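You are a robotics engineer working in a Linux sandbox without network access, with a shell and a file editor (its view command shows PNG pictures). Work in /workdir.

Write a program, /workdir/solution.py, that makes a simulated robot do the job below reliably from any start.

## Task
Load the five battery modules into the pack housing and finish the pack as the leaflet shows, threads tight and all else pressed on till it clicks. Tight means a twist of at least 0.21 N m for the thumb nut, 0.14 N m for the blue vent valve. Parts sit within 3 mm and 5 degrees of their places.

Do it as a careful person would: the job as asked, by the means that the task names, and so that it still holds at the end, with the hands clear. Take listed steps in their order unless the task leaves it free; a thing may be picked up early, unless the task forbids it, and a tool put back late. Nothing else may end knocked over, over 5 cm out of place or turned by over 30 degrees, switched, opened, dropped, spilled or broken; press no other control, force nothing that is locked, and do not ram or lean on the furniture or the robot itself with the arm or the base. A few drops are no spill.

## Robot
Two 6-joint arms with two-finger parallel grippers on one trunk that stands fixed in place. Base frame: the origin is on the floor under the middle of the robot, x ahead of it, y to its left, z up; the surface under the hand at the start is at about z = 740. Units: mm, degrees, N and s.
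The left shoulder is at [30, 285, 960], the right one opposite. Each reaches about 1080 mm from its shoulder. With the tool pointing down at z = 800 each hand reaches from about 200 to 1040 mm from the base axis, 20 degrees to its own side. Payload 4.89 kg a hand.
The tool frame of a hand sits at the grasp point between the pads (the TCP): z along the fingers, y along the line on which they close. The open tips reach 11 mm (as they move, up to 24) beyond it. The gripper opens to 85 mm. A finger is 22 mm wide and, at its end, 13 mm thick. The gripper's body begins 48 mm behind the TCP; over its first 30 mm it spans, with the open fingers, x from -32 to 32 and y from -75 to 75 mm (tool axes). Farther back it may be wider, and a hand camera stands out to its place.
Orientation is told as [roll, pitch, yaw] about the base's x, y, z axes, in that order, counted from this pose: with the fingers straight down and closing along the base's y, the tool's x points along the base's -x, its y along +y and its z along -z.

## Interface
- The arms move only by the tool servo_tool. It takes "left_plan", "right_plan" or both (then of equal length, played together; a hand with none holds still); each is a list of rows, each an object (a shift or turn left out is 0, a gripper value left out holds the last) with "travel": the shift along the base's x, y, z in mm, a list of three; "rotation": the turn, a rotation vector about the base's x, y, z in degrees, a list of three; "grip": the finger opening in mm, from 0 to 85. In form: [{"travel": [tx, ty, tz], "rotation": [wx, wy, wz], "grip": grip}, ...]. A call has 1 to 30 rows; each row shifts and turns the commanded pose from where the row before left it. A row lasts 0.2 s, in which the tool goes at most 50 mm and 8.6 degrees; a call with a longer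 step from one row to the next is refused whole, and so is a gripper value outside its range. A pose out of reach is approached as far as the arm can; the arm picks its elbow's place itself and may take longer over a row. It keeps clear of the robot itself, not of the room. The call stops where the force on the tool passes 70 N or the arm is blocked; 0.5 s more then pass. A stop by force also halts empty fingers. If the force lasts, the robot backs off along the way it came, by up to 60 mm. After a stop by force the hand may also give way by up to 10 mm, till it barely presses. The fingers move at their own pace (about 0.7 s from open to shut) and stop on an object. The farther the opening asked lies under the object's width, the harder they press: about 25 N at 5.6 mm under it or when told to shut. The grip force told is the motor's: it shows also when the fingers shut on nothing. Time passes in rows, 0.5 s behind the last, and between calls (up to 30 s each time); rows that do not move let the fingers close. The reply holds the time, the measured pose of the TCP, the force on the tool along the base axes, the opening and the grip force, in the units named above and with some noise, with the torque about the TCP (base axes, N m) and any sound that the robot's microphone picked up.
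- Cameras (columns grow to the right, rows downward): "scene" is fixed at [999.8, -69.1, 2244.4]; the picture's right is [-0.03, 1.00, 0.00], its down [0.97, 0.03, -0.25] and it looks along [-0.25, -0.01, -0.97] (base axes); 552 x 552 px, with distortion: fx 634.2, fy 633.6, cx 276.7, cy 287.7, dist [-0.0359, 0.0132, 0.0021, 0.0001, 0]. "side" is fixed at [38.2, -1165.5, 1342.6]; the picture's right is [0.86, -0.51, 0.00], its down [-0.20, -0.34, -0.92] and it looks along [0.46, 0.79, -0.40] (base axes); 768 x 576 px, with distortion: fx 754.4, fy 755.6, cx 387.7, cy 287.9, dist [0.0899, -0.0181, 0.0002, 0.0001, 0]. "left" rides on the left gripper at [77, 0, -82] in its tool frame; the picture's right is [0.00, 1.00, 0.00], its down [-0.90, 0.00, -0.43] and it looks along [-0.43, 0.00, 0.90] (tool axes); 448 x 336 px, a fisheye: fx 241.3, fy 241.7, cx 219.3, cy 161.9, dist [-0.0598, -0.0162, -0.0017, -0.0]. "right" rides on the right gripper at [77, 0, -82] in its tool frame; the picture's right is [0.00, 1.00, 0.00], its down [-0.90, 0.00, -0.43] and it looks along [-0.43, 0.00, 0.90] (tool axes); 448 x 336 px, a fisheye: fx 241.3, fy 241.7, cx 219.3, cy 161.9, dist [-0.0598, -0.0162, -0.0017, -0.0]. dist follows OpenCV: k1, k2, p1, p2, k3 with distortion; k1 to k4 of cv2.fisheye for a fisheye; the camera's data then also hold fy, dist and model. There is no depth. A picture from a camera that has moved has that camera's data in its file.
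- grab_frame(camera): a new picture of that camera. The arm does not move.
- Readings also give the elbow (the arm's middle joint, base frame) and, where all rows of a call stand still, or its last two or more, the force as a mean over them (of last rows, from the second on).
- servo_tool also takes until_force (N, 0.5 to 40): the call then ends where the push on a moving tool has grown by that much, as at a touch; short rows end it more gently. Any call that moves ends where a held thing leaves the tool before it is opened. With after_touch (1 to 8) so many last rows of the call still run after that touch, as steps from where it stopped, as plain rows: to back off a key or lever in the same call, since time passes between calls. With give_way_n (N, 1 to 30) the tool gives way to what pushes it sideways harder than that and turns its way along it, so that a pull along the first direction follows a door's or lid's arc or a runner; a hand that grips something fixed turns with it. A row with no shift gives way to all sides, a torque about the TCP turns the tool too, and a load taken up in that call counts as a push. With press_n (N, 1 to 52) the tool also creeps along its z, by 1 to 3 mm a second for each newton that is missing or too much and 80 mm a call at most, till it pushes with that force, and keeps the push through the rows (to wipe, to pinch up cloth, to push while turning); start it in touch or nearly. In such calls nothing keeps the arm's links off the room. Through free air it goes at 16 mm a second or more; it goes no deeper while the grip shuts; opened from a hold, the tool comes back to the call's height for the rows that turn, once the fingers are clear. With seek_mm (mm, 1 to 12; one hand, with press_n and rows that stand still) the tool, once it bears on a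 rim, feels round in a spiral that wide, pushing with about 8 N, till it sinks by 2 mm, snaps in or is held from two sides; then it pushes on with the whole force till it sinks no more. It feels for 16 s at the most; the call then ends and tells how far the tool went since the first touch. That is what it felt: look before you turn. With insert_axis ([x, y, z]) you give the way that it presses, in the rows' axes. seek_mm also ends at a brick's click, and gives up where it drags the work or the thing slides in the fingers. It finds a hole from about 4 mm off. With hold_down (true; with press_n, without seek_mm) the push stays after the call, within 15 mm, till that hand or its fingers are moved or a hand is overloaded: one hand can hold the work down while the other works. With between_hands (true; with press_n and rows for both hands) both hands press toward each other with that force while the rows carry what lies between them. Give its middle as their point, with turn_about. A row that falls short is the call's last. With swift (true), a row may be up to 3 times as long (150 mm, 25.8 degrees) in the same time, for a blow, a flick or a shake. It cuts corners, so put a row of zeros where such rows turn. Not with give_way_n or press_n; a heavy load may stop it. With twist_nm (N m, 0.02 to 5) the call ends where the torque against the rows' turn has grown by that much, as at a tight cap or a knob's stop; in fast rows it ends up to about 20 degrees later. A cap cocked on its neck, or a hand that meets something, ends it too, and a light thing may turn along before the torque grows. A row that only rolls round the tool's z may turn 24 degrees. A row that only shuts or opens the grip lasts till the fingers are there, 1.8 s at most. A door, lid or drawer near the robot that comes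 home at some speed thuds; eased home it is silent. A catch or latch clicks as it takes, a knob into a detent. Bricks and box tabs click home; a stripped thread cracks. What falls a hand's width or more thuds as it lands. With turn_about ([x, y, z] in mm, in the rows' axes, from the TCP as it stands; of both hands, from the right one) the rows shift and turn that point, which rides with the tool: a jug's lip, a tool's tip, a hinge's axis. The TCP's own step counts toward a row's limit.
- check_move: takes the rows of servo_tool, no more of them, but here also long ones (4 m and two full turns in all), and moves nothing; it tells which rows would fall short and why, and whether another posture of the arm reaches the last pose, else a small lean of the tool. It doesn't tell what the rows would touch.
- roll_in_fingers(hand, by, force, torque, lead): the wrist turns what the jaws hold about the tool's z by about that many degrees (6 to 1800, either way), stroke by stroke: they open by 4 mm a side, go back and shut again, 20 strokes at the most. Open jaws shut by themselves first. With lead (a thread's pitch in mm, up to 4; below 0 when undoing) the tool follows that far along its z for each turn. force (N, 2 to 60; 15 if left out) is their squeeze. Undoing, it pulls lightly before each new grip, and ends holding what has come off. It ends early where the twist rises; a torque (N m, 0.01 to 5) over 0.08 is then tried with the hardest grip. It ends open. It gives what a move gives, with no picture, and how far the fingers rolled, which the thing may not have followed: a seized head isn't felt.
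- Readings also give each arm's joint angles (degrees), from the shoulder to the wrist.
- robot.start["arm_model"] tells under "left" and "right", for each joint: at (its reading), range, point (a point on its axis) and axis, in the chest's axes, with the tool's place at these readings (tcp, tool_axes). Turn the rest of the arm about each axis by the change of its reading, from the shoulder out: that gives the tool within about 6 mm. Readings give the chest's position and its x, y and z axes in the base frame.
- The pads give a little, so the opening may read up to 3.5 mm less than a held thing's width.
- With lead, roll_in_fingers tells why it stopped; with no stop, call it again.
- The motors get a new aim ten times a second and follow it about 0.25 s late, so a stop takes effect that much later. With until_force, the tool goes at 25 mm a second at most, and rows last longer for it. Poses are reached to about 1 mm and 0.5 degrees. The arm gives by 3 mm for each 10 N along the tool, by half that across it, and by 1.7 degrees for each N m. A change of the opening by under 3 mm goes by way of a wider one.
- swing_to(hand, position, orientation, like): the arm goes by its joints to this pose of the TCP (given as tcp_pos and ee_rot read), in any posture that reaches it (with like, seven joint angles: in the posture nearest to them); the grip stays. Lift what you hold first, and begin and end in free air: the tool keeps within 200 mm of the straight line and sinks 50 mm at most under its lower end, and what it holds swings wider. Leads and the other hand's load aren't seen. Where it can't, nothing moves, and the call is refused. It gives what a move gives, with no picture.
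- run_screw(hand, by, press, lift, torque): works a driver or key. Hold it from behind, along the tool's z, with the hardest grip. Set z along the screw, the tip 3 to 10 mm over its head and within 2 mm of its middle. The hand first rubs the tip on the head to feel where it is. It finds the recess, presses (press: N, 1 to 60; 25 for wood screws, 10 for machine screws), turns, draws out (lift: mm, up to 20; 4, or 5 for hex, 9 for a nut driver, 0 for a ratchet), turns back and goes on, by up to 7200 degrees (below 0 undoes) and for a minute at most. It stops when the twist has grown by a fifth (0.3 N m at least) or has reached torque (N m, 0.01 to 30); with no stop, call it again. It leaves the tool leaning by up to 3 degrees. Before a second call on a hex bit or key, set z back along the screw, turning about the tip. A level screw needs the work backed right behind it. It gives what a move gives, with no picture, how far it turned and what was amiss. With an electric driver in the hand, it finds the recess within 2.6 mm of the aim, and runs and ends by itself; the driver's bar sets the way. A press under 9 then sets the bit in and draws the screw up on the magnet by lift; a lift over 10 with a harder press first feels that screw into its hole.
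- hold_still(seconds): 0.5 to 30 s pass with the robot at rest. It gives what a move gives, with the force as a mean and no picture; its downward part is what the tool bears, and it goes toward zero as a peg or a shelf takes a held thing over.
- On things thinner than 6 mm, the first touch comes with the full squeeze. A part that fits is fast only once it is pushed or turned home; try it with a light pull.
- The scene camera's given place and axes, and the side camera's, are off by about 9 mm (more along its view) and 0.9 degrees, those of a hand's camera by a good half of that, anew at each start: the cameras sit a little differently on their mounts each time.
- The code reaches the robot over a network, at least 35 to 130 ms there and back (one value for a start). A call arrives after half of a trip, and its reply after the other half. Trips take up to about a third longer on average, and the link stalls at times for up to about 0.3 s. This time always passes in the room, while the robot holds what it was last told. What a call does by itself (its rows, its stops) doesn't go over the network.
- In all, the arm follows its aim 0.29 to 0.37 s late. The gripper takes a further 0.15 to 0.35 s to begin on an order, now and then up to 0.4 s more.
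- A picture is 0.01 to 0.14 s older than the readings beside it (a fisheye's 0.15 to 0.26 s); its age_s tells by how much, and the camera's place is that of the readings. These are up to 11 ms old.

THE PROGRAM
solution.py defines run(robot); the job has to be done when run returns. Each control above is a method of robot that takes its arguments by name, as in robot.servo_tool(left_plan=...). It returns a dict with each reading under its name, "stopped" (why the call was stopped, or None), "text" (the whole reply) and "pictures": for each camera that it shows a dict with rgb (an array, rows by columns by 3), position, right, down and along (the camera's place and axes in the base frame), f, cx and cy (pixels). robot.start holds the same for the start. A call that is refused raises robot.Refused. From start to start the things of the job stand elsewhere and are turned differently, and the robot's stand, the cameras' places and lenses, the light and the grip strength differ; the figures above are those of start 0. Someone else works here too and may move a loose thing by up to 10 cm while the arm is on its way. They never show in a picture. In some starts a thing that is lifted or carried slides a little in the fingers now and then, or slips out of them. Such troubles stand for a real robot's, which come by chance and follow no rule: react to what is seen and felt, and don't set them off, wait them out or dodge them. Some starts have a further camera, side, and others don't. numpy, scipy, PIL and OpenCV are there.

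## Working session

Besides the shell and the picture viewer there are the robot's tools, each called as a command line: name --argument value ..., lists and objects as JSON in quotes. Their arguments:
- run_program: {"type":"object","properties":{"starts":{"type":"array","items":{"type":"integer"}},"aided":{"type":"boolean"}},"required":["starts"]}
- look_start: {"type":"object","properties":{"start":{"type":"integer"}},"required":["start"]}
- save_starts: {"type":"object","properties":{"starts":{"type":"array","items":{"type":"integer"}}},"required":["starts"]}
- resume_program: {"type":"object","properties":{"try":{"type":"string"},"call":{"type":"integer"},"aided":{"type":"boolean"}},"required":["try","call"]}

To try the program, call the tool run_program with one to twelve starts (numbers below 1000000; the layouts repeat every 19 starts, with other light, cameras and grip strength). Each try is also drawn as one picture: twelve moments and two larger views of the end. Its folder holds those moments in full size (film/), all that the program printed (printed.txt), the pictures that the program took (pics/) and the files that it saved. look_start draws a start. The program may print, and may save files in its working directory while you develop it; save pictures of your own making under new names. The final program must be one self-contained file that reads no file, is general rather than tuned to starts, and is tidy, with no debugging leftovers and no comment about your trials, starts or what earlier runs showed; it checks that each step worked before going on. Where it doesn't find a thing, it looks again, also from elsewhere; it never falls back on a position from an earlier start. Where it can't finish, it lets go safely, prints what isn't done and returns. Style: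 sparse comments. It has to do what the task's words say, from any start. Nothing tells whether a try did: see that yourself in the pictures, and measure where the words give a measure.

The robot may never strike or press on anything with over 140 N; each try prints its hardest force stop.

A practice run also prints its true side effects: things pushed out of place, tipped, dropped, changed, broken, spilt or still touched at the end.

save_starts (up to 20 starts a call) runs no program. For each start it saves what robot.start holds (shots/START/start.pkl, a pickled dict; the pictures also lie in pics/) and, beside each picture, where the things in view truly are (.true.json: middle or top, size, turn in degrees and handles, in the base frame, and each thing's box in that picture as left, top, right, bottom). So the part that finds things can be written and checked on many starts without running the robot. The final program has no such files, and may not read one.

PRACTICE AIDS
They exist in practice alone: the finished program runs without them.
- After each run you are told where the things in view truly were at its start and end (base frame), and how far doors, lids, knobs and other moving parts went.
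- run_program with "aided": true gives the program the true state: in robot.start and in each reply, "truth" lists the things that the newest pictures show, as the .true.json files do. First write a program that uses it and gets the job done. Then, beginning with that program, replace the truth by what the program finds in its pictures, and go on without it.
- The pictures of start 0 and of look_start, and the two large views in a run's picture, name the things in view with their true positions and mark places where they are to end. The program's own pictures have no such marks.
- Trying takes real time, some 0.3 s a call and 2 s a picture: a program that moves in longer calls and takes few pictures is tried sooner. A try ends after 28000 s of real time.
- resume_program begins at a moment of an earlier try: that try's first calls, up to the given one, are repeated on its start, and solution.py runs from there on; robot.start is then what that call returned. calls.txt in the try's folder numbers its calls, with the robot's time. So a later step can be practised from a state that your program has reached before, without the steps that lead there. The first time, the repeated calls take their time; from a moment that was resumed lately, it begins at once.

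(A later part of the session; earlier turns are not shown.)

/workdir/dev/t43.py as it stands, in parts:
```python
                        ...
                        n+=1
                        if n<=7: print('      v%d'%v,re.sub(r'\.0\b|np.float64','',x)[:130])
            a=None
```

run_program --starts '[96,97,98,99,100,101,102,103,104,105,106,107]'

```text
start 96: the program ran to its end; ended at 2561 s after 1456 calls; force stops 0; side effects: none; picture: runs/034_start96/film.png
truly, at the start (base frame, mm): small battery module middle [525.0, 408.0, 766.0], turned -8.0 degrees; small battery module middle [723.0, 404.0, 766.0], turned 8.0 degrees; small battery module middle [629.0, 379.0, 766.0], turned -3.0 degrees; small battery module middle [482.0, -289.0, 766.0], turned -20.0 degrees; small battery module middle [597.0, -278.0, 766.0], turned 8.0 degrees; black clamp bar middle [714.0, 80.0, 757.0], turned -88.0 degrees; thumb nut middle [776.0, 200.0, 749.0], turned 65.0 degrees; thumb nut middle [773.0, 144.0, 749.0], turned -174.0 degrees; orange busbar link middle [712.0, -201.0, 750.0], turned -175.0 degrees; orange busbar link middle [723.0, -290.0, 750.0], turned -114.0 degrees; orange busbar link middle [898.0, -252.0, 750.0], turned -3.0 degrees; orange busbar link middle [866.0, -170.0, 750.0], turned -10.0 degrees; red pole cover middle [777.0, 87.0, 751.0], turned -147.0 degrees; black pole cover middle [787.0, -36.0, 751.0], turned -112.0 degrees; yellow coolant cap middle [891.0, 346.0, 751.0], turned -78.0 degrees; yellow coolant cap middle [825.0, 400.0, 751.0], turned 177.0 degrees
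truly, at the end (base frame, mm): small battery module middle [535.0, 71.0, 788.0], turned -90.0 degrees; small battery module middle [535.0, 143.0, 788.0], turned 90.0 degrees; small battery module middle [535.0, 215.0, 788.0], turned -90.0 degrees; small battery module middle [535.0, -74.0, 788.0], turned -90.0 degrees; small battery module middle [535.0, -2.0, 788.0], turned 90.0 degrees; black clamp bar middle [534.0, 70.0, 807.0], turned -90.0 degrees; thumb nut middle [535.0, 268.0, 821.0], turned 12.0 degrees; thumb nut middle [535.0, -128.0, 821.0], turned 176.0 degrees; orange busbar link middle [490.0, -38.0, 813.0], turned -90.0 degrees; orange busbar link middle [580.0, 34.0, 813.0], turned -90.0 degrees; orange busbar link middle [490.0, 106.0, 813.0], turned -90.0 degrees; orange busbar link middle [580.0, 178.0, 813.0], turned 90.0 degrees; red pole cover middle [490.0, 214.0, 814.0], turned -88.0 degrees; black pole cover middle [580.0, -74.0, 814.0], turned -111.0 degrees; yellow coolant cap middle [634.0, -54.0, 795.0], turned 90.0 degrees; yellow coolant cap middle [634.0, -112.0, 794.0], turned -168.0 degrees
Trying again: the module slid in the fingers.
Trying again: the module wasn't where it had been seen.
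Trying again: stopped in row 1 (left hand): the held thing left the tool; the commanded pose is now the measured one.
Trying again: stopped in row 7 (right hand): the held thing left the tool; the commanded pose is now the measured one.
Trying again: stopped in row 5 (left hand): the held thing left the tool; the commanded pose is now the measured one.
Trying again: stopped in row 10 (left hand): the held thing left the tool; the commanded pose is now the measured one.
Trying again: the service plug slid in the fingers.
The pack is done.
real 3805 cpu 328

start 97: the program ran to its end; ended at 1367 s after 849 calls; force stops 0; side effects: none; picture: runs/034_start97/film.png
truly, at the start (base frame, mm): small battery module middle [479.0, 313.0, 766.0], turned -17.0 degrees; small battery module middle [614.0, 317.0, 766.0], turned -150.0 degrees; small battery module middle [723.0, 376.0, 766.0], turned -9.0 degrees; small battery module middle [503.0, -344.0, 766.0], turned -176.0 degrees; small battery module middle [598.0, -364.0, 766.0], turned 4.0 degrees; black clamp bar middle [710.0, -30.0, 757.0], turned -90.0 degrees; thumb nut middle [825.0, 37.0, 749.0], turned -119.0 degrees; thumb nut middle [900.0, 185.0, 749.0], turned 77.0 degrees; orange busbar link middle [722.0, -307.0, 750.0], turned -161.0 degrees; orange busbar link middle [444.0, -425.0, 750.0], turned -87.0 degrees; orange busbar link middle [723.0, -448.0, 750.0], turned 106.0 degrees; orange busbar link middle [783.0, -194.0, 750.0], turned 114.0 degrees; red pole cover middle [828.0, -101.0, 751.0], turned -35.0 degrees; black pole cover middle [766.0, 38.0, 751.0], turned 27.0 degrees; yellow coolant cap middle [848.0, 142.0, 751.0], turned -20.0 degrees; yellow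 coolant cap middle [836.0, 231.0, 751.0], turned 103.0 degrees
truly, at the end (base frame, mm): small battery module middle [535.0, -30.0, 788.0], turned -90.0 degrees; small battery module middle [534.0, 42.0, 788.0], turned 90.0 degrees; small battery module middle [535.0, 114.0, 788.0], turned -90.0 degrees; small battery module middle [534.0, -173.0, 788.0], turned -90.0 degrees; small battery module middle [534.0, -101.0, 788.0], turned 90.0 degrees; black clamp bar middle [535.0, -30.0, 807.0], turned -90.0 degrees; thumb nut middle [535.0, -228.0, 821.0], turned -128.0 degrees; thumb nut middle [535.0, 168.0, 821.0], turned -20.0 degrees; orange busbar link middle [490.0, 6.0, 813.0], turned -90.0 degrees; orange busbar link middle [490.0, -138.0, 813.0], turned -90.0 degrees; orange busbar link middle [580.0, 78.0, 813.0], turned 90.0 degrees; orange busbar link middle [580.0, -66.0, 813.0], turned 90.0 degrees; red pole cover middle [490.0, 114.0, 814.0], turned -33.0 degrees; black pole cover middle [580.0, -174.0, 814.0], turned 27.0 degrees; yellow coolant cap middle [634.0, -155.0, 794.0], turned -21.0 degrees; yellow coolant cap middle [634.0, -212.0, 794.0], turned 105.0 degrees
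The pack is done.
real 1926 cpu 77

start 98: the program ran to its end; ended at 2022 s after 1133 calls; force stops 0; side effects: none; picture: runs/034_start98/film.png
truly, at the start (base frame, mm): small battery module middle [511.0, 564.0, 766.0], turned -4.0 degrees; small battery module middle [642.0, 438.0, 766.0], turned -13.0 degrees; small battery module middle [808.0, 428.0, 766.0], turned 85.0 degrees; small battery module middle [499.0, -188.0, 766.0], turned -172.0 degrees; small battery module middle [587.0, -331.0, 766.0], turned -180.0 degrees; black clamp bar middle [760.0, 120.0, 757.0], turned -90.0 degrees; thumb nut middle [826.0, 138.0, 749.0], turned 39.0 degrees; thumb nut middle [873.0, -48.0, 749.0], turned 79.0 degrees; orange busbar link middle [785.0, -400.0, 750.0], turned -17.0 degrees; orange busbar link middle [626.0, -161.0, 750.0], turned 125.0 degrees; orange busbar link middle [870.0, -202.0, 750.0], turned -176.0 degrees; orange busbar link middle [812.0, 16.0, 750.0], turned -90.0 degrees; red pole cover middle [851.0, 368.0, 751.0], turned 178.0 degrees; black pole cover middle [841.0, -118.0, 751.0], turned 118.0 degrees; yellow coolant cap middle [882.0, 155.0, 751.0], turned 112.0 degrees; yellow coolant cap middle [701.0, 578.0, 751.0], turned -176.0 degrees
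truly, at the end (base frame, mm): small battery module middle [585.0, 48.0, 788.0], turned 90.0 degrees; small battery module middle [585.0, 264.0, 788.0], turned -90.0 degrees; small battery module middle [584.0, 191.0, 788.0], turned 90.0 degrees; small battery module middle [585.0, -24.0, 788.0], turned -90.0 degrees; small battery module middle [585.0, 120.0, 788.0], turned -90.0 degrees; black clamp bar middle [584.0, 120.0, 807.0], turned -90.0 degrees; thumb nut middle [585.0, -78.0, 821.0], turned 27.0 degrees; thumb nut middle [585.0, 318.0, 821.0], turned -8.0 degrees; orange busbar link middle [630.0, 84.0, 813.0], turned -90.0 degrees; orange busbar link middle [630.0, 228.0, 813.0], turned -90.0 degrees; orange busbar link middle [540.0, 12.0, 813.0], turned -90.0 degrees; orange busbar link middle [540.0, 156.0, 813.0], turned -90.0 degrees; red pole cover middle [540.0, 264.0, 814.0], turned 118.0 degrees; black pole cover middle [630.0, -24.0, 814.0], turned 118.0 degrees; yellow coolant cap middle [684.0, -5.0, 794.0], turned 111.0 degrees; yellow coolant cap middle [684.0, -62.0, 794.0], turned 176.0 degrees
Trying again: stopped in row 1 (left hand): the held thing left the tool; the commanded pose is now the measured one.
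Trying again: stopped in row 5 (right hand): the held thing left the tool; the commanded pose is now the measured one.
Trying again: stopped in row 4 (left hand): the held thing left the tool; the commanded pose is now the measured one.
The pack is done.
real 2943 cpu 212

start 99: the program ran to its end; ended at 1568 s after 914 calls; force stops 0; side effects: none; picture: runs/034_start99/film.png
truly, at the start (base frame, mm): small battery module middle [523.0, 350.0, 766.0], turned 168.0 degrees; small battery module middle [624.0, 396.0, 766.0], turned -17.0 degrees; small battery module middle [743.0, 361.0, 766.0], turned 90.0 degrees; small battery module middle [569.0, -296.0, 766.0], turned 41.0 degrees; small battery module middle [635.0, -480.0, 766.0], turned 120.0 degrees; black clamp bar middle [758.0, 23.0, 757.0], turned -89.0 degrees; thumb nut middle [841.0, 226.0, 749.0], turned -148.0 degrees; thumb nut middle [872.0, 79.0, 749.0], turned 61.0 degrees; orange busbar link middle [828.0, -410.0, 750.0], turned -175.0 degrees; orange busbar link middle [694.0, -338.0, 750.0], turned 138.0 degrees; orange busbar link middle [808.0, -276.0, 750.0], turned 163.0 degrees; orange busbar link middle [839.0, -179.0, 750.0], turned -7.0 degrees; red pole cover middle [940.0, 211.0, 751.0], turned 142.0 degrees; black pole cover middle [855.0, -331.0, 751.0], turned 86.0 degrees; yellow coolant cap middle [756.0, 299.0, 751.0], turned -138.0 degrees; yellow coolant cap middle [856.0, 140.0, 751.0], turned 112.0 degrees
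truly, at the end (base frame, mm): small battery module middle [585.0, -124.0, 788.0], turned -90.0 degrees; small battery module middle [584.0, 92.0, 788.0], turned 90.0 degrees; small battery module middle [585.0, 165.0, 788.0], turned -90.0 degrees; small battery module middle [585.0, 20.0, 788.0], turned -90.0 degrees; small battery module middle [585.0, -52.0, 788.0], turned 90.0 degrees; black clamp bar middle [584.0, 20.0, 807.0], turned -90.0 degrees; thumb nut middle [585.0, 218.0, 821.0], turned 129.0 degrees; thumb nut middle [585.0, -178.0, 821.0], turned 41.0 degrees; orange busbar link middle [630.0, 128.0, 813.0], turned -90.0 degrees; orange busbar link middle [540.0, -88.0, 813.0], turned 90.0 degrees; orange busbar link middle [630.0, -16.0, 813.0], turned 90.0 degrees; orange busbar link middle [540.0, 56.0, 813.0], turned -90.0 degrees; red pole cover middle [540.0, 164.0, 814.0], turned 109.0 degrees; black pole cover middle [630.0, -124.0, 814.0], turned 86.0 degrees; yellow coolant cap middle [684.0, -162.0, 795.0], turned -140.0 degrees; yellow coolant cap middle [684.0, -105.0, 794.0], turned 111.0 degrees
Trying again: the module slid in the fingers.
The pack is done.
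real 2159 cpu 98

start 100: the program ran to its end; ended at 1205 s after 546 calls; force stops 0; side effects: none; picture: runs/034_start100/film.png
truly, at the start (base frame, mm): small battery module middle [524.0, 403.0, 766.0], turned -4.0 degrees; small battery module middle [628.0, 391.0, 766.0], turned -4.0 degrees; small battery module middle [718.0, 394.0, 766.0], turned -162.0 degrees; small battery module middle [543.0, -273.0, 766.0], turned 6.0 degrees; small battery module middle [620.0, -268.0, 766.0], turned 1.0 degrees; black clamp bar middle [765.0, 54.0, 757.0], turned -91.0 degrees; thumb nut middle [818.0, 323.0, 749.0], turned -150.0 degrees; thumb nut middle [828.0, 251.0, 749.0], turned 39.0 degrees; orange busbar link middle [852.0, -372.0, 750.0], turned -17.0 degrees; orange busbar link middle [759.0, -385.0, 750.0], turned -114.0 degrees; orange busbar link middle [820.0, -269.0, 750.0], turned -63.0 degrees; orange busbar link middle [844.0, 11.0, 750.0], turned -65.0 degrees; red pole cover middle [823.0, 123.0, 751.0], turned -91.0 degrees; black pole cover middle [745.0, -260.0, 751.0], turned 124.0 degrees; yellow coolant cap middle [487.0, 246.0, 751.0], turned 11.0 degrees; yellow coolant cap middle [767.0, 494.0, 751.0], turned -163.0 degrees
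truly, at the end (base frame, mm): small battery module middle [566.0, 368.0, 767.0], turned -4.0 degrees; small battery module middle [632.0, 389.0, 767.0], turned -11.0 degrees; small battery module middle [585.0, -74.0, 789.0], turned -90.0 degrees; small battery module middle [585.0, -2.0, 789.0], turned 90.0 degrees; small battery module middle [585.0, 70.0, 789.0], turned -90.0 degrees; black clamp bar middle [765.0, 54.0, 757.0], turned -91.0 degrees; thumb nut middle [818.0, 323.0, 749.0], turned -150.0 degrees; thumb nut middle [828.0, 251.0, 749.0], turned 39.0 degrees; orange busbar link middle [852.0, -372.0, 750.0], turned -17.0 degrees; orange busbar link middle [759.0, -385.0, 750.0], turned -114.0 degrees; orange busbar link middle [820.0, -269.0, 750.0], turned -63.0 degrees; orange busbar link middle [844.0, 11.0, 750.0], turned -65.0 degrees; red pole cover middle [823.0, 123.0, 751.0], turned -91.0 degrees; black pole cover middle [745.0, -260.0, 751.0], turned 124.0 degrees; yellow coolant cap middle [487.0, 246.0, 751.0], turned 11.0 degrees; yellow coolant cap middle [767.0, 494.0, 751.0], turned -163.0 degrees
Trying again: the fingers met something over the module.
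Trying again: the fingers met something over the module.
Trying again: the fingers met something over the module.
Trying again: the module wasn't where it had been seen.
Trying again: the fingers met something over the module.
Trying again: the fingers met something over the module.
Trying again: the fingers met something over the module.
Trying again: the module wasn't where it had been seen.
Trying again: the fingers met something over the module.
Trying again: the module wasn't where it had been seen.
Trying again: the module wasn't where it had been seen.
Trying again: the fingers met something over the module.
Giving up: the module failed too often.
Not done: fit 2 x module, fit 1 x clamp bar, fit 2 x thumb nut, fit 4 x link, fit 1 x red pole cover, fit 1 x black pole cover, fit 2 x coolant cap, fit 1 x vent valve, fit 1 x controller, fit 1 x service plug, tighten each thumb nut, tighten each vent valve.
real 1796 cpu 402

start 101: the program ran to its end; ended at 1648 s after 953 calls; force stops 0; side effects: none; picture: runs/034_start101/film.png
truly, at the start (base frame, mm): small battery module middle [436.0, 275.0, 766.0], turned 88.0 degrees; small battery module middle [461.0, 416.0, 766.0], turned 160.0 degrees; small battery module middle [600.0, 359.0, 766.0], turned 178.0 degrees; small battery module middle [512.0, -386.0, 766.0], turned 86.0 degrees; small battery module middle [535.0, -298.0, 766.0], turned 79.0 degrees; black clamp bar middle [670.0, 12.0, 757.0], turned -91.0 degrees; thumb nut middle [699.0, 299.0, 749.0], turned 40.0 degrees; thumb nut middle [751.0, -14.0, 749.0], turned -57.0 degrees; orange busbar link middle [815.0, -399.0, 750.0], turned 51.0 degrees; orange busbar link middle [692.0, -445.0, 750.0], turned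 43.0 degrees; orange busbar link middle [827.0, -281.0, 750.0], turned 42.0 degrees; orange busbar link middle [744.0, -192.0, 750.0], turned -88.0 degrees; red pole cover middle [741.0, 74.0, 751.0], turned 168.0 degrees; black pole cover middle [763.0, -95.0, 751.0], turned 9.0 degrees; yellow coolant cap middle [768.0, 348.0, 751.0], turned -63.0 degrees; yellow coolant cap middle [725.0, 143.0, 751.0], turned -19.0 degrees
truly, at the end (base frame, mm): small battery module middle [485.0, 164.0, 788.0], turned -90.0 degrees; small battery module middle [485.0, -124.0, 788.0], turned -90.0 degrees; small battery module middle [485.0, 93.0, 788.0], turned 90.0 degrees; small battery module middle [486.0, -52.0, 788.0], turned 90.0 degrees; small battery module middle [485.0, 20.0, 788.0], turned -90.0 degrees; black clamp bar middle [484.0, 21.0, 807.0], turned -90.0 degrees; thumb nut middle [485.0, 218.0, 821.0], turned -50.0 degrees; thumb nut middle [485.0, -178.0, 821.0], turned -69.0 degrees; orange busbar link middle [530.0, 128.0, 813.0], turned 90.0 degrees; orange busbar link middle [440.0, -88.0, 813.0], turned 90.0 degrees; orange busbar link middle [440.0, 56.0, 813.0], turned 90.0 degrees; orange busbar link middle [530.0, -16.0, 813.0], turned -90.0 degrees; red pole cover middle [440.0, 164.0, 814.0], turned 106.0 degrees; black pole cover middle [530.0, -124.0, 814.0], turned 9.0 degrees; yellow coolant cap middle [584.0, -105.0, 794.0], turned -63.0 degrees; yellow coolant cap middle [584.0, -162.0, 794.0], turned -49.0 degrees
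Trying again: the fingers met something over the module.
Trying again: the fingers met something over the module.
Trying again: the service plug slid in the fingers.
The pack is done.
real 2319 cpu 142

start 102: the program ran to its end; ended at 1447 s after 865 calls; force stops 0; side effects: none; picture: runs/034_start102/film.png
truly, at the start (base frame, mm): small battery module middle [517.0, 350.0, 766.0], turned -13.0 degrees; small battery module middle [624.0, 328.0, 766.0], turned 7.0 degrees; small battery module middle [813.0, 505.0, 766.0], turned 23.0 degrees; small battery module middle [699.0, -399.0, 766.0], turned 87.0 degrees; small battery module middle [877.0, -287.0, 766.0], turned -83.0 degrees; black clamp bar middle [770.0, -18.0, 757.0], turned -95.0 degrees; thumb nut middle [811.0, 291.0, 749.0], turned 172.0 degrees; thumb nut middle [860.0, 119.0, 749.0], turned -129.0 degrees; orange busbar link middle [608.0, -295.0, 750.0], turned 135.0 degrees; orange busbar link middle [819.0, -450.0, 750.0], turned -84.0 degrees; orange busbar link middle [569.0, -403.0, 750.0], turned -87.0 degrees; orange busbar link middle [885.0, -35.0, 750.0], turned -106.0 degrees; red pole cover middle [750.0, 300.0, 751.0], turned 150.0 degrees; black pole cover middle [696.0, 278.0, 751.0], turned 19.0 degrees; yellow coolant cap middle [877.0, 353.0, 751.0], turned -98.0 degrees; yellow coolant cap middle [861.0, 263.0, 751.0], turned 146.0 degrees
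truly, at the end (base frame, mm): small battery module middle [585.0, -123.0, 788.0], turned -90.0 degrees; small battery module middle [585.0, 20.0, 788.0], turned -90.0 degrees; small battery module middle [585.0, 92.0, 788.0], turned 90.0 degrees; small battery module middle [585.0, -52.0, 788.0], turned 90.0 degrees; small battery module middle [585.0, 164.0, 788.0], turned -90.0 degrees; black clamp bar middle [585.0, 21.0, 807.0], turned -90.0 degrees; thumb nut middle [585.0, -178.0, 821.0], turned 159.0 degrees; thumb nut middle [585.0, 218.0, 821.0], turned 142.0 degrees; orange busbar link middle [540.0, -88.0, 813.0], turned 90.0 degrees; orange busbar link middle [540.0, 56.0, 813.0], turned -90.0 degrees; orange busbar link middle [630.0, -16.0, 813.0], turned -90.0 degrees; orange busbar link middle [630.0, 128.0, 813.0], turned -90.0 degrees; red pole cover middle [540.0, 164.0, 814.0], turned 148.0 degrees; black pole cover middle [630.0, -124.0, 814.0], turned -27.0 degrees; yellow coolant cap middle [684.0, -105.0, 795.0], turned -98.0 degrees; yellow coolant cap middle [684.0, -162.0, 795.0], turned 116.0 degrees
The pack is done.
real 2070 cpu 79

start 103: the program ran to its end; ended at 1545 s after 947 calls; force stops 0; side effects: none; picture: runs/034_start103/film.png
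truly, at the start (base frame, mm): small battery module middle [645.0, 406.0, 766.0], turned -175.0 degrees; small battery module middle [634.0, 231.0, 766.0], turned 29.0 degrees; small battery module middle [745.0, 215.0, 766.0], turned -176.0 degrees; small battery module middle [583.0, -434.0, 766.0], turned -2.0 degrees; small battery module middle [698.0, -400.0, 766.0], turned -65.0 degrees; black clamp bar middle [808.0, -77.0, 757.0], turned -92.0 degrees; thumb nut middle [862.0, 99.0, 749.0], turned -147.0 degrees; thumb nut middle [1032.0, -265.0, 749.0], turned 112.0 degrees; orange busbar link middle [950.0, -302.0, 750.0], turned -134.0 degrees; orange busbar link middle [846.0, -473.0, 750.0], turned 154.0 degrees; orange busbar link middle [978.0, -520.0, 750.0], turned 75.0 degrees; orange busbar link middle [699.0, -617.0, 750.0], turned 166.0 degrees; red pole cover middle [887.0, 219.0, 751.0], turned -11.0 degrees; black pole cover middle [819.0, -381.0, 751.0], turned 96.0 degrees; yellow coolant cap middle [882.0, 156.0, 751.0], turned 165.0 degrees; yellow coolant cap middle [869.0, 325.0, 751.0], turned 124.0 degrees
truly, at the end (base frame, mm): small battery module middle [635.0, -8.0, 788.0], turned 90.0 degrees; small battery module middle [635.0, -223.0, 788.0], turned -90.0 degrees; small battery module middle [635.0, 64.0, 788.0], turned -90.0 degrees; small battery module middle [635.0, -152.0, 788.0], turned 90.0 degrees; small battery module middle [635.0, -80.0, 788.0], turned -90.0 degrees; black clamp bar middle [635.0, -79.0, 807.0], turned -90.0 degrees; thumb nut middle [635.0, -278.0, 821.0], turned -151.0 degrees; thumb nut middle [635.0, 118.0, 821.0], turned 78.0 degrees; orange busbar link middle [590.0, -44.0, 813.0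], turned -90.0 degrees; orange busbar link middle [590.0, -188.0, 813.0], turned 90.0 degrees; orange busbar link middle [680.0, 28.0, 813.0], turned 90.0 degrees; orange busbar link middle [680.0, -116.0, 813.0], turned 90.0 degrees; red pole cover middle [590.0, 64.0, 814.0], turned -11.0 degrees; black pole cover middle [680.0, -224.0, 814.0], turned 98.0 degrees; yellow coolant cap middle [734.0, -205.0, 794.0], turned -134.0 degrees; yellow coolant cap middle [734.0, -262.0, 794.0], turned -129.0 degrees
The pack is done.
real 2124 cpu 99

start 104: the program ran to its end; ended at 2041 s after 1097 calls; force stops 0; side effects: none; picture: runs/034_start104/film.png
truly, at the start (base frame, mm): small battery module middle [485.0, 264.0, 766.0], turned -152.0 degrees; small battery module middle [576.0, 300.0, 766.0], turned 0.0 degrees; small battery module middle [659.0, 330.0, 766.0], turned -165.0 degrees; small battery module middle [474.0, -371.0, 766.0], turned 1.0 degrees; small battery module middle [548.0, -366.0, 766.0], turned -1.0 degrees; black clamp bar middle [712.0, -20.0, 757.0], turned -89.0 degrees; thumb nut middle [752.0, 269.0, 749.0], turned 167.0 degrees; thumb nut middle [779.0, -38.0, 749.0], turned 155.0 degrees; orange busbar link middle [433.0, -203.0, 750.0], turned 101.0 degrees; orange busbar link middle [604.0, -492.0, 750.0], turned 21.0 degrees; orange busbar link middle [796.0, -306.0, 750.0], turned 86.0 degrees; orange busbar link middle [632.0, -338.0, 750.0], turned -51.0 degrees; red pole cover middle [677.0, 449.0, 751.0], turned 68.0 degrees; black pole cover middle [783.0, -182.0, 751.0], turned 168.0 degrees; yellow coolant cap middle [800.0, 202.0, 751.0], turned -50.0 degrees; yellow coolant cap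 middle [775.0, 19.0, 751.0], turned 61.0 degrees
truly, at the end (base frame, mm): small battery module middle [535.0, -30.0, 788.0], turned -90.0 degrees; small battery module middle [535.0, -174.0, 788.0], turned -90.0 degrees; small battery module middle [535.0, -102.0, 788.0], turned 90.0 degrees; small battery module middle [535.0, 42.0, 788.0], turned 90.0 degrees; small battery module middle [535.0, 114.0, 788.0], turned -90.0 degrees; black clamp bar middle [534.0, -30.0, 807.0], turned -90.0 degrees; thumb nut middle [535.0, 168.0, 821.0], turned 78.0 degrees; thumb nut middle [535.0, -228.0, 821.0], turned 148.0 degrees; orange busbar link middle [580.0, 78.0, 813.0], turned 90.0 degrees; orange busbar link middle [490.0, -138.0, 813.0], turned 90.0 degrees; orange busbar link middle [490.0, 6.0, 813.0], turned 90.0 degrees; orange busbar link middle [580.0, -66.0, 813.0], turned -90.0 degrees; red pole cover middle [490.0, 114.0, 814.0], turned 70.0 degrees; black pole cover middle [580.0, -174.0, 814.0], turned -177.0 degrees; yellow coolant cap middle [634.0, -155.0, 794.0], turned -50.0 degrees; yellow coolant cap middle [634.0, -212.0, 795.0], turned 63.0 degrees
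Trying again: the module wasn't where it had been seen.
Trying again: stopped in row 2 (left hand): the held thing left the tool; the commanded pose is now the measured one.
Trying again: stopped in row 1 (left hand): the held thing left the tool; the commanded pose is now the measured one.
The pack is done.
real 2907 cpu 306

start 105: the program ran to its end; ended at 2062 s after 1170 calls; force stops 0; side effects: none; picture: runs/034_start105/film.png
truly, at the start (base frame, mm): small battery module middle [428.0, 329.0, 766.0], turned -29.0 degrees; small battery module middle [522.0, 322.0, 766.0], turned 1.0 degrees; small battery module middle [633.0, 352.0, 766.0], turned 180.0 degrees; small battery module middle [451.0, -413.0, 766.0], turned -120.0 degrees; small battery module middle [779.0, -417.0, 766.0], turned -32.0 degrees; black clamp bar middle [666.0, -50.0, 757.0], turned -88.0 degrees; thumb nut middle [741.0, 215.0, 749.0], turned 41.0 degrees; thumb nut middle [783.0, -288.0, 749.0], turned -155.0 degrees; orange busbar link middle [543.0, -425.0, 750.0], turned 91.0 degrees; orange busbar link middle [639.0, -343.0, 750.0], turned -4.0 degrees; orange busbar link middle [724.0, -547.0, 750.0], turned 9.0 degrees; orange busbar link middle [719.0, -230.0, 750.0], turned -95.0 degrees; red pole cover middle [726.0, -140.0, 751.0], turned -91.0 degrees; black pole cover middle [765.0, -70.0, 751.0], turned -8.0 degrees; yellow coolant cap middle [840.0, 263.0, 751.0], turned -122.0 degrees; yellow coolant cap middle [456.0, 216.0, 751.0], turned -140.0 degrees
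truly, at the end (base frame, mm): small battery module middle [485.0, -174.0, 788.0], turned -90.0 degrees; small battery module middle [485.0, -30.0, 788.0], turned -90.0 degrees; small battery module middle [485.0, 42.0, 788.0], turned 90.0 degrees; small battery module middle [485.0, 114.0, 788.0], turned -90.0 degrees; small battery module middle [485.0, -102.0, 788.0], turned 90.0 degrees; black clamp bar middle [484.0, -29.0, 807.0], turned -90.0 degrees; thumb nut middle [485.0, 168.0, 821.0], turned -57.0 degrees; thumb nut middle [485.0, -228.0, 821.0], turned -161.0 degrees; orange busbar link middle [440.0, -138.0, 813.0], turned 90.0 degrees; orange busbar link middle [440.0, 6.0, 813.0], turned -90.0 degrees; orange busbar link middle [530.0, -66.0, 813.0], turned 90.0 degrees; orange busbar link middle [530.0, 78.0, 813.0], turned -90.0 degrees; red pole cover middle [440.0, 114.0, 814.0], turned -111.0 degrees; black pole cover middle [530.0, -174.0, 814.0], turned -7.0 degrees; yellow coolant cap middle [584.0, -212.0, 794.0], turned -151.0 degrees; yellow coolant cap middle [584.0, -155.0, 794.0], turned 144.0 degrees
Trying again: the module slid in the fingers.
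Trying again: stopped in row 5 (right hand): the held thing left the tool; the commanded pose is now the measured one.
Trying again: the controller slid in the fingers.
The pack is done.
real 3177 cpu 249

start 106: the program ran to its end; ended at 1530 s after 932 calls; force stops 0; side effects: none; picture: runs/034_start106/film.png
truly, at the start (base frame, mm): small battery module middle [433.0, 366.0, 766.0], turned 177.0 degrees; small battery module middle [519.0, 410.0, 766.0], turned 173.0 degrees; small battery module middle [600.0, 394.0, 766.0], turned -3.0 degrees; small battery module middle [553.0, -352.0, 766.0], turned -9.0 degrees; small battery module middle [664.0, -317.0, 766.0], turned -91.0 degrees; black clamp bar middle [660.0, 20.0, 757.0], turned -90.0 degrees; thumb nut middle [717.0, 69.0, 749.0], turned -89.0 degrees; thumb nut middle [781.0, -103.0, 749.0], turned -61.0 degrees; orange busbar link middle [451.0, -317.0, 750.0], turned 44.0 degrees; orange busbar link middle [756.0, -486.0, 750.0], turned -160.0 degrees; orange busbar link middle [694.0, -399.0, 750.0], turned 155.0 degrees; orange busbar link middle [772.0, -286.0, 750.0], turned 93.0 degrees; red pole cover middle [713.0, 193.0, 751.0], turned 115.0 degrees; black pole cover middle [739.0, -47.0, 751.0], turned -133.0 degrees; yellow coolant cap middle [771.0, 16.0, 751.0], turned -172.0 degrees; yellow coolant cap middle [773.0, 281.0, 751.0], turned -137.0 degrees
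truly, at the end (base frame, mm): small battery module middle [485.0, -124.0, 788.0], turned -90.0 degrees; small battery module middle [485.0, 92.0, 788.0], turned 90.0 degrees; small battery module middle [485.0, 165.0, 788.0], turned -90.0 degrees; small battery module middle [485.0, 21.0, 788.0], turned -90.0 degrees; small battery module middle [484.0, -52.0, 788.0], turned 90.0 degrees; black clamp bar middle [484.0, 20.0, 807.0], turned -90.0 degrees; thumb nut middle [485.0, -178.0, 821.0], turned -91.0 degrees; thumb nut middle [485.0, 218.0, 821.0], turned -145.0 degrees; orange busbar link middle [440.0, -88.0, 813.0], turned 90.0 degrees; orange busbar link middle [530.0, 128.0, 813.0], turned -90.0 degrees; orange busbar link middle [440.0, 56.0, 813.0], turned 90.0 degrees; orange busbar link middle [530.0, -16.0, 813.0], turned 90.0 degrees; red pole cover middle [440.0, 164.0, 814.0], turned 176.0 degrees; black pole cover middle [530.0, -124.0, 814.0], turned -135.0 degrees; yellow coolant cap middle [584.0, -162.0, 794.0], turned -173.0 degrees; yellow coolant cap middle [584.0, -105.0, 795.0], turned -137.0 degrees
Trying again: the module wasn't where it had been seen.
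Trying again: stopped in row 1 (left hand): the held thing left the tool; the commanded pose is now the measured one.
The pack is done.
real 2391 cpu 122

start 107: the program ran to its end; ended at 1491 s after 892 calls; force stops 0; side effects: none; picture: runs/034_start107/film.png
truly, at the start (base frame, mm): small battery module middle [577.0, 407.0, 766.0], turned 2.0 degrees; small battery module middle [670.0, 441.0, 766.0], turned -13.0 degrees; small battery module middle [764.0, 415.0, 766.0], turned 3.0 degrees; small battery module middle [564.0, -269.0, 766.0], turned 5.0 degrees; small battery module middle [714.0, -307.0, 766.0], turned 14.0 degrees; black clamp bar middle [810.0, 70.0, 757.0], turned -90.0 degrees; thumb nut middle [866.0, 98.0, 749.0], turned -100.0 degrees; thumb nut middle [882.0, -26.0, 749.0], turned -43.0 degrees; orange busbar link middle [660.0, -190.0, 750.0], turned -24.0 degrees; orange busbar link middle [817.0, -235.0, 750.0], turned -127.0 degrees; orange busbar link middle [1022.0, -190.0, 750.0], turned -53.0 degrees; orange busbar link middle [870.0, -116.0, 750.0], turned -89.0 degrees; red pole cover middle [869.0, 48.0, 751.0], turned -90.0 degrees; black pole cover middle [870.0, 177.0, 751.0], turned -64.0 degrees; yellow coolant cap middle [873.0, 306.0, 751.0], turned 178.0 degrees; yellow coolant cap middle [948.0, 392.0, 751.0], turned -21.0 degrees
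truly, at the end (base frame, mm): small battery module middle [635.0, 70.0, 788.0], turned -90.0 degrees; small battery module middle [635.0, 143.0, 788.0], turned 90.0 degrees; small battery module middle [635.0, 215.0, 788.0], turned -90.0 degrees; small battery module middle [635.0, -74.0, 788.0], turned -90.0 degrees; small battery module middle [634.0, -2.0, 788.0], turned 90.0 degrees; black clamp bar middle [634.0, 71.0, 807.0], turned -90.0 degrees; thumb nut middle [635.0, -128.0, 821.0], turned -108.0 degrees; thumb nut middle [635.0, 268.0, 821.0], turned -130.0 degrees; orange busbar link middle [590.0, 106.0, 813.0], turned -90.0 degrees; orange busbar link middle [590.0, -38.0, 813.0], turned -90.0 degrees; orange busbar link middle [680.0, 178.0, 813.0], turned 90.0 degrees; orange busbar link middle [680.0, 34.0, 813.0], turned -90.0 degrees; red pole cover middle [590.0, 214.0, 814.0], turned -89.0 degrees; black pole cover middle [680.0, -74.0, 814.0], turned -65.0 degrees; yellow coolant cap middle [734.0, -112.0, 795.0], turned 179.0 degrees; yellow coolant cap middle [734.0, -55.0, 795.0], turned -22.0 degrees
The pack is done.
real 1978 cpu 78
```

```bash
cd /workdir; grep -E "^(INSPECT|TROUBLE|GRIP|CAL|LOAD|LUMPS|LODGED)" runs/034_start100/log.txt | sed 's/np.float64//' | cut -c1-170 | head -40; grep -B9 "^TROUBLE" runs/034_start100/log.txt | cut -c1-130 | head -34
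```

```text
CAL [584.98, 69.95, 740.05, 0.0, 0.0, -0.05] [0.92, 0.99, 0.9, 0.94, 0.94, 0.96, 0.96, 0.96, 0.99, 0.91, 0.96, 0.89, 0.98, 0.97]
TROUBLE the fingers met something over the module
INSPECT module 0.59 [628.26, 392.18] 6 (0, (0.82), [628.0, 390.5, 740.1, 0.0, 0.0, -94.5])
TROUBLE the fingers met something over the module
INSPECT module 0.71 [720.45, 394.57] 6 (0, (0.8), [717.4, 394.2, 740.1, 0.0, 0.0, 107.8])
GRIP module 0 True [0.23, 0.0, -44.85, 0.0, -0.1, 0.0] seen [0.26, 0.38, -1.23, -0.08, 0.49, -0.04] 0.97 1.44
LOAD module [0.12, -0.1, -0.23, -0.01, 0.27, -0.03] 0.82 0.97 0.63
INSPECT module 0.82 [627.98, 390.55] 6 (0, (0.78), [628.1, 390.5, 740.1, 0.0, 0.0, -94.6])
TROUBLE the fingers met something over the module
INSPECT module 0.5 [523.51, 403.88] 6 (0, (0.88), [567.3, 368.0, 740.1, 0.0, 0.0, -94.9])
INSPECT module 0.75 [543.28, -272.71] 6 (0, (0.79), [542.5, -272.9, 740.1, 0.0, 0.0, -84.4])
GRIP module 0 True [1.4, 0.0, -44.95, 0.0, 0.0, 0.0] seen [0.64, 0.38, -1.29, -0.06, 0.53, -0.06] 1.0 1.7
LOAD module [0.3, 0.02, -0.35, -0.07, -0.22, 0.02] 0.73 1.0 0.27
INSPECT module 0.82 [619.91, -268.24] 6 (0, (0.85), [619.6, -267.8, 740.1, 0.0, 0.0, -88.9])
GRIP module 0 True [-0.02, 0.0, -44.45, 0.0, -0.4, 180.0] seen [-0.96, -0.23, -1.51, 0.02, 0.5, 0.0] 0.85 0.93
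LOAD module [-0.17, -0.2, 0.4, 0.06, 0.31, -0.06] 0.5 0.85 0.7
INSPECT module 0.78 [628.13, 390.47] 6 (0, (0.78), [628.0, 390.6, 740.1, 0.0, 0.0, -94.6])
GRIP module 0 False [-4.19, 0.0, -60.83, 0.0, 45.86, 180.0] seen [-0.43, 0.01, -0.34, 0.03, -1.62, -0.02] 0.29 2.13
TROUBLE the module wasn't where it had been seen
INSPECT module 0.78 [628.02, 390.59] 6 (0, (0.76), [628.3, 390.1, 740.1, 0.0, 0.0, -96.1])
TROUBLE the fingers met something over the module
INSPECT module 0.76 [628.34, 390.12] 6 (0, (0.77), [628.8, 390.0, 740.1, 0.0, 0.0, -96.5])
TROUBLE the fingers met something over the module
INSPECT module 0.77 [628.83, 390.03] 6 (0, (0.78), [629.1, 390.0, 740.1, 0.0, 0.0, -96.6])
TROUBLE the fingers met something over the module
INSPECT module 0.78 [629.08, 390.01] 6 (0, (0.78), [629.2, 390.1, 740.1, 0.0, 0.0, -96.9])
GRIP module 0 False [-3.02, 0.0, -61.17, 0.0, 46.03, 180.0] seen [-0.46, 0.01, -0.36, 0.03, -1.86, -0.02] 0.26 2.37
TROUBLE the module wasn't where it had been seen
INSPECT module 0.78 [629.2, 390.05] 6 (0, (0.78), [629.3, 389.9, 740.1, 0.0, 0.0, -98.5])
TROUBLE the fingers met something over the module
INSPECT module 0.78 [629.31, 389.91] 6 (0, (0.77), [629.7, 389.8, 740.1, 0.0, 0.0, -98.9])
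GRIP module 0 False [5.33, 0.0, -61.42, 0.0, 45.59, 0.0] seen [-2.95, 0.04, -1.0, 0.01, 2.01, -0.0] 0.24 2.24
TROUBLE the module wasn't where it had been seen
INSPECT module 0.77 [629.7, 389.84] 6 (0, (0.79), [630.7, 389.5, 740.1, 0.0, 0.0, -100.3])
GRIP module 0 False [-12.04, 0.0, -59.52, 0.0, 36.03, 180.0] seen [-0.45, 0.12, -0.2, 0.02, -0.46, -0.0] 0.46 1.22
TROUBLE the module wasn't where it had been seen
INSPECT module 0.79 [630.71, 389.48] 6 (0, (0.77), [631.4, 389.2, 740.1, 0.0, 0.0, -101.2])
TROUBLE the fingers met something over the module
   #72 view 22 right
   #73 125.2 r 8 289.3 -540.1 1060.2 R 0.1 -0.2 -0.2 F 0.3 -0.6 -0.5 M 0.0 0.02 -0.02 g 85.3 0.2 
   #74 128.1 l 11 525.4 402.1 865.3 R 0.3 0.1 86.8 F 0.1 -0.5 -0.9 M -0.01 0.0 0.03 g 85.3 0.0 
   #75 129.3 l 2 525.4 402.1 865.4 R 0.1 0.1 86.8 F 0.0 0.5 -0.9 M -0.02 -0.03 -0.01 g 85.3 0.0 
   #76 view 23 left
   #77 131.9 l 1 522.8 403.7 863.6 R -0.2 -0.2 85.2 F 0.0 -0.3 0.2 M -0.01 0.01 0.04 g 85.3 0.1 
   #78 133.3 l 1 522.8 403.8 863.6 R -0.2 -0.2 85.2 F 0.0 -0.1 0.0 M 0.05 0.03 0.01 g 61.2 0.0 
   #79 136.6 l 17 523.3 404.6 807.9 R -0.3 -0.2 85.2 F 0.7 0.1 -0.3 M -0.01 -0.01 0.03 g 61.2 0.1 stopped in row 14 (left hand): t
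   #80 137.5 l 1 522.8 403.0 836.5 R -0.3 -0.3 85.2 F -0.6 1.0 -0.3 M 0.03 -0.03 0.02 g 61.2 0.1 
TROUBLE the fingers met something over the module
--
   #96 view 28 left
   #97 160.0 l 8 629.1 392.6 864.6 R -0.1 0.2 -139.2 F 1.1 -0.2 -0.7 M 0.02 -0.02 0.03 g 85.2 0.1 
   #98 161.2 l 2 629.1 392.6 864.5 R -0.1 0.2 -139.2 F -0.2 0.1 0.1 M -0.01 0.01 -0.01 g 85.2 0.1 
   #99 view 29 left
INSPECT module 0.59 [628.26, 392.18] 6 (0, np.float64(0.82), [628.0, 390.5, 740.1, 0.0, 0.0, -94.5])
   #100 179.2 l 6 627.8 390.5 864.5 R 0.2 0.1 -94.5 F 1.0 -0.9 0.7 M 0.01 0.03 0.0 g 85.2 0.1 
   #101 180.8 l 1 627.8 390.4 864.4 R 0.2 0.1 -94.5 F -0.2 0.1 0.9 M -0.02 0.0 0.0 g 61.4 0.0 
   #102 184.5 l 17 628.1 390.5 798.4 R 0.0 0.0 -94.5 F -0.4 -1.1 0.9 M -0.01 0.05 0.0 g 61.5 1.1 stopped in row 16 (left hand): th
   #103 185.4 l 1 627.0 389.4 828.4 R 0.2 0.1 -94.5 F 0.6 0.1 1.1 M -0.03 0.01 -0.01 g 61.2 0.1 
TROUBLE the fingers met something over the module
--
   #164 view 42 left
   #165 294.6 l 8 628.1 390.3 864.6 R -0.1 -0.1 160.6 F 0.1 0.2 -0.1 M 0.04 0.01 0.0 g 85.1 0.1 
   #166 295.7 l 2 628.1 390.3 864.6 R -0.1 -0.1 160.5 F 0.0 0.7 0.0 M 0.01 0.0 0.02 g 85.1 0.1 
   #167 view 43 left
INSPECT module 0.82 [627.98, 390.55] 6 (0, np.float64(0.78), [628.1, 390.5, 740.1, 0.0, 0.0, -94.6])
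   #168 314.3 l 9 628.1 390.3 863.8 R -0.1 0.0 85.5 F 0.7 0.2 0.3 M 0.0 -0.01 0.01 g 85.1 0.0 
   #169 315.8 l 1 628.1 390.3 863.8 R -0.1 0.0 85.5 F -0.4 0.3 -0.1 M -0.01 -0.02 0.03 g 61.1 0.1 
   #170 319.5 l 17 627.5 391.6 798.1 R 0.1 0.0 85.5 F 0.0 0.5 1.8 M 0.01 0.08 0.0 g 61.8 0.8 stopped in row 16 (left hand): the fo
   #171 320.5 l 1 627.0 391.3 827.4 R -0.2 0.0 85.5 F 0.3 0.2 0.3 M -0.01 0.0 0.0 g 61.5 0.0 
TROUBLE the fingers met something over the module
--
   #303 619.8 l 3 644.5 434.2 827.3 R 16.0 45.3 85.5 F 0.2 -0.1 -0.5 M 0.01 -0.02 0.0 g 61.1 0.1 
```

```bash
cd /workdir; grep -E "^(CAL)" runs/034_start101/log.txt | cut -c1-170; grep -B8 -m2 "^TROUBLE" runs/034_start101/log.txt | cut -c1-130;  grep -E "^(INSPECT|GRIP) module" runs/034_start101/log.txt | sed 's/np.float64//' | cut -c1-150; grep -c "fingers met" runs/03[0-2]*/printed.txt | grep -v ":0"
```

```text
CAL [485.0, 20.08, 740.45, 0.0, 0.0, 0.1] [0.97, 0.97, 0.9, 0.96, 0.92, 0.97, 0.97, 0.93, 0.94, 0.91, 0.92, 0.94, 0.97, 0.97]
   #211 383.0 r 1 436.5 278.8 864.0 R -0.4 0.0 -2.3 F 0.4 0.6 0.8 M -0.01 0.0 -0.02 g 85.2 0.1 
   #212 384.5 r 1 436.6 278.7 864.1 R 0.1 0.0 -2.3 F 0.1 -0.3 0.5 M 0.0 0.0 -0.02 g 60.8 0.1 
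   #213 386.9 r 8 434.9 276.9 837.7 R 0.1 0.0 -2.3 F 1.0 -0.4 -0.2 M -0.01 0.02 -0.02 g 60.8 0.0 
   #214 388.3 r 3 435.0 276.9 836.2 R 0.1 0.0 -2.3 F 0.0 0.2 -0.1 M 0.04 -0.01 0.0 g 60.8 0.0 
   #215 389.6 r 3 435.1 278.2 833.2 R 0.1 0.0 -2.3 F 0.6 0.5 0.6 M 0.03 0.02 0.01 g 60.8 0.1 
   #216 391.0 r 3 435.0 278.0 829.9 R 0.1 0.0 -2.3 F -0.4 -0.2 0.7 M 0.01 0.02 0.0 g 60.8 0.0 
   #217 393.5 r 10 434.9 277.8 792.5 R 0.1 0.0 -2.2 F 0.7 1.3 0.6 M 0.02 -0.01 0.0 g 60.8 0.0 stopped in row 10 (right hand): the 
   #218 394.5 r 1 435.0 277.8 824.5 R 0.2 0.0 -2.3 F -0.2 0.1 -0.2 M 0.02 0.0 -0.02 g 60.8 0.1 
TROUBLE the fingers met something over the module
--
   #238 437.2 r 3 435.6 278.3 864.0 R -0.1 0.2 178.1 F 0.1 0.4 1.2 M -0.02 0.01 0.01 g 85.1 0.0 
   #239 438.6 r 1 435.7 278.2 864.0 R -0.1 0.2 178.1 F -0.1 0.1 -0.3 M -0.02 0.0 0.03 g 61.1 0.1 
   #240 440.9 r 8 436.5 278.9 840.3 R -0.1 0.2 178.1 F 0.7 -0.6 0.1 M 0.02 0.01 0.04 g 61.1 0.1 
   #241 442.3 r 3 435.1 278.0 837.1 R -0.1 0.2 178.1 F -0.2 -0.1 -0.4 M 0.0 -0.01 0.03 g 61.1 0.1 
   #242 443.7 r 3 436.2 278.6 833.3 R -0.1 0.2 178.1 F 0.1 0.0 -0.5 M -0.01 -0.04 0.0 g 61.1 0.0 
   #243 445.0 r 3 435.3 278.6 830.3 R -0.1 0.2 178.1 F 0.6 -0.4 0.7 M 0.03 0.0 -0.03 g 61.1 0.0 
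   #244 447.8 r 11 435.5 278.5 790.7 R -0.1 0.2 178.1 F 0.9 0.7 -0.4 M 0.05 0.01 -0.02 g 61.1 0.2 stopped in row 11 (right hand): 
   #245 448.8 r 1 436.6 278.0 820.3 R -0.1 0.2 178.1 F -0.8 0.9 1.1 M 0.02 0.01 -0.01 g 61.1 0.1 
TROUBLE the fingers met something over the module
GRIP module 0 True [-1.21, 0.0, -43.94, 0.0, 0.3, 0.0] seen [0.43, 0.21, -1.31, -0.11, 0.43, 0.02] 0.98 1.11
GRIP module 0 True [0.19, 0.0, -43.85, 0.0, 0.2, 0.0] seen [0.34, 0.28, -1.51, -0.06, 0.52, 0.06] 0.98 1.16
GRIP module 0 True [0.15, 0.0, -43.95, 0.0, 0.2, 0.0] seen [0.18, 0.32, -1.63, -0.08, 0.6, 0.09] 1.0 1.28
GRIP module 0 True [-1.27, 0.0, -45.54, 0.0, 0.3, 0.0] seen [0.71, 0.17, -1.47, -0.08, 0.31, 0.06] 1.0 1.12
INSPECT module 0.67 [435.88, 275.37] 6 (0, (0.73), [436.0, 275.5, 740.5, 0.0, 0.0, -2.1])
INSPECT module 0.73 [435.95, 275.53] 6 (0, (0.77), [436.0, 275.4, 740.5, 0.0, 0.0, -2.2])
GRIP module 0 True [21.38, 0.0, -45.43, 0.0, -0.1, 0.0] seen [1.17, 0.45, -1.79, -0.1, 0.44, -0.04] 0.93 1.49
runs/030_start47/printed.txt:1
runs/030_start48/printed.txt:1
runs/031_start67/printed.txt:1
runs/032_start83/printed.txt:1
```

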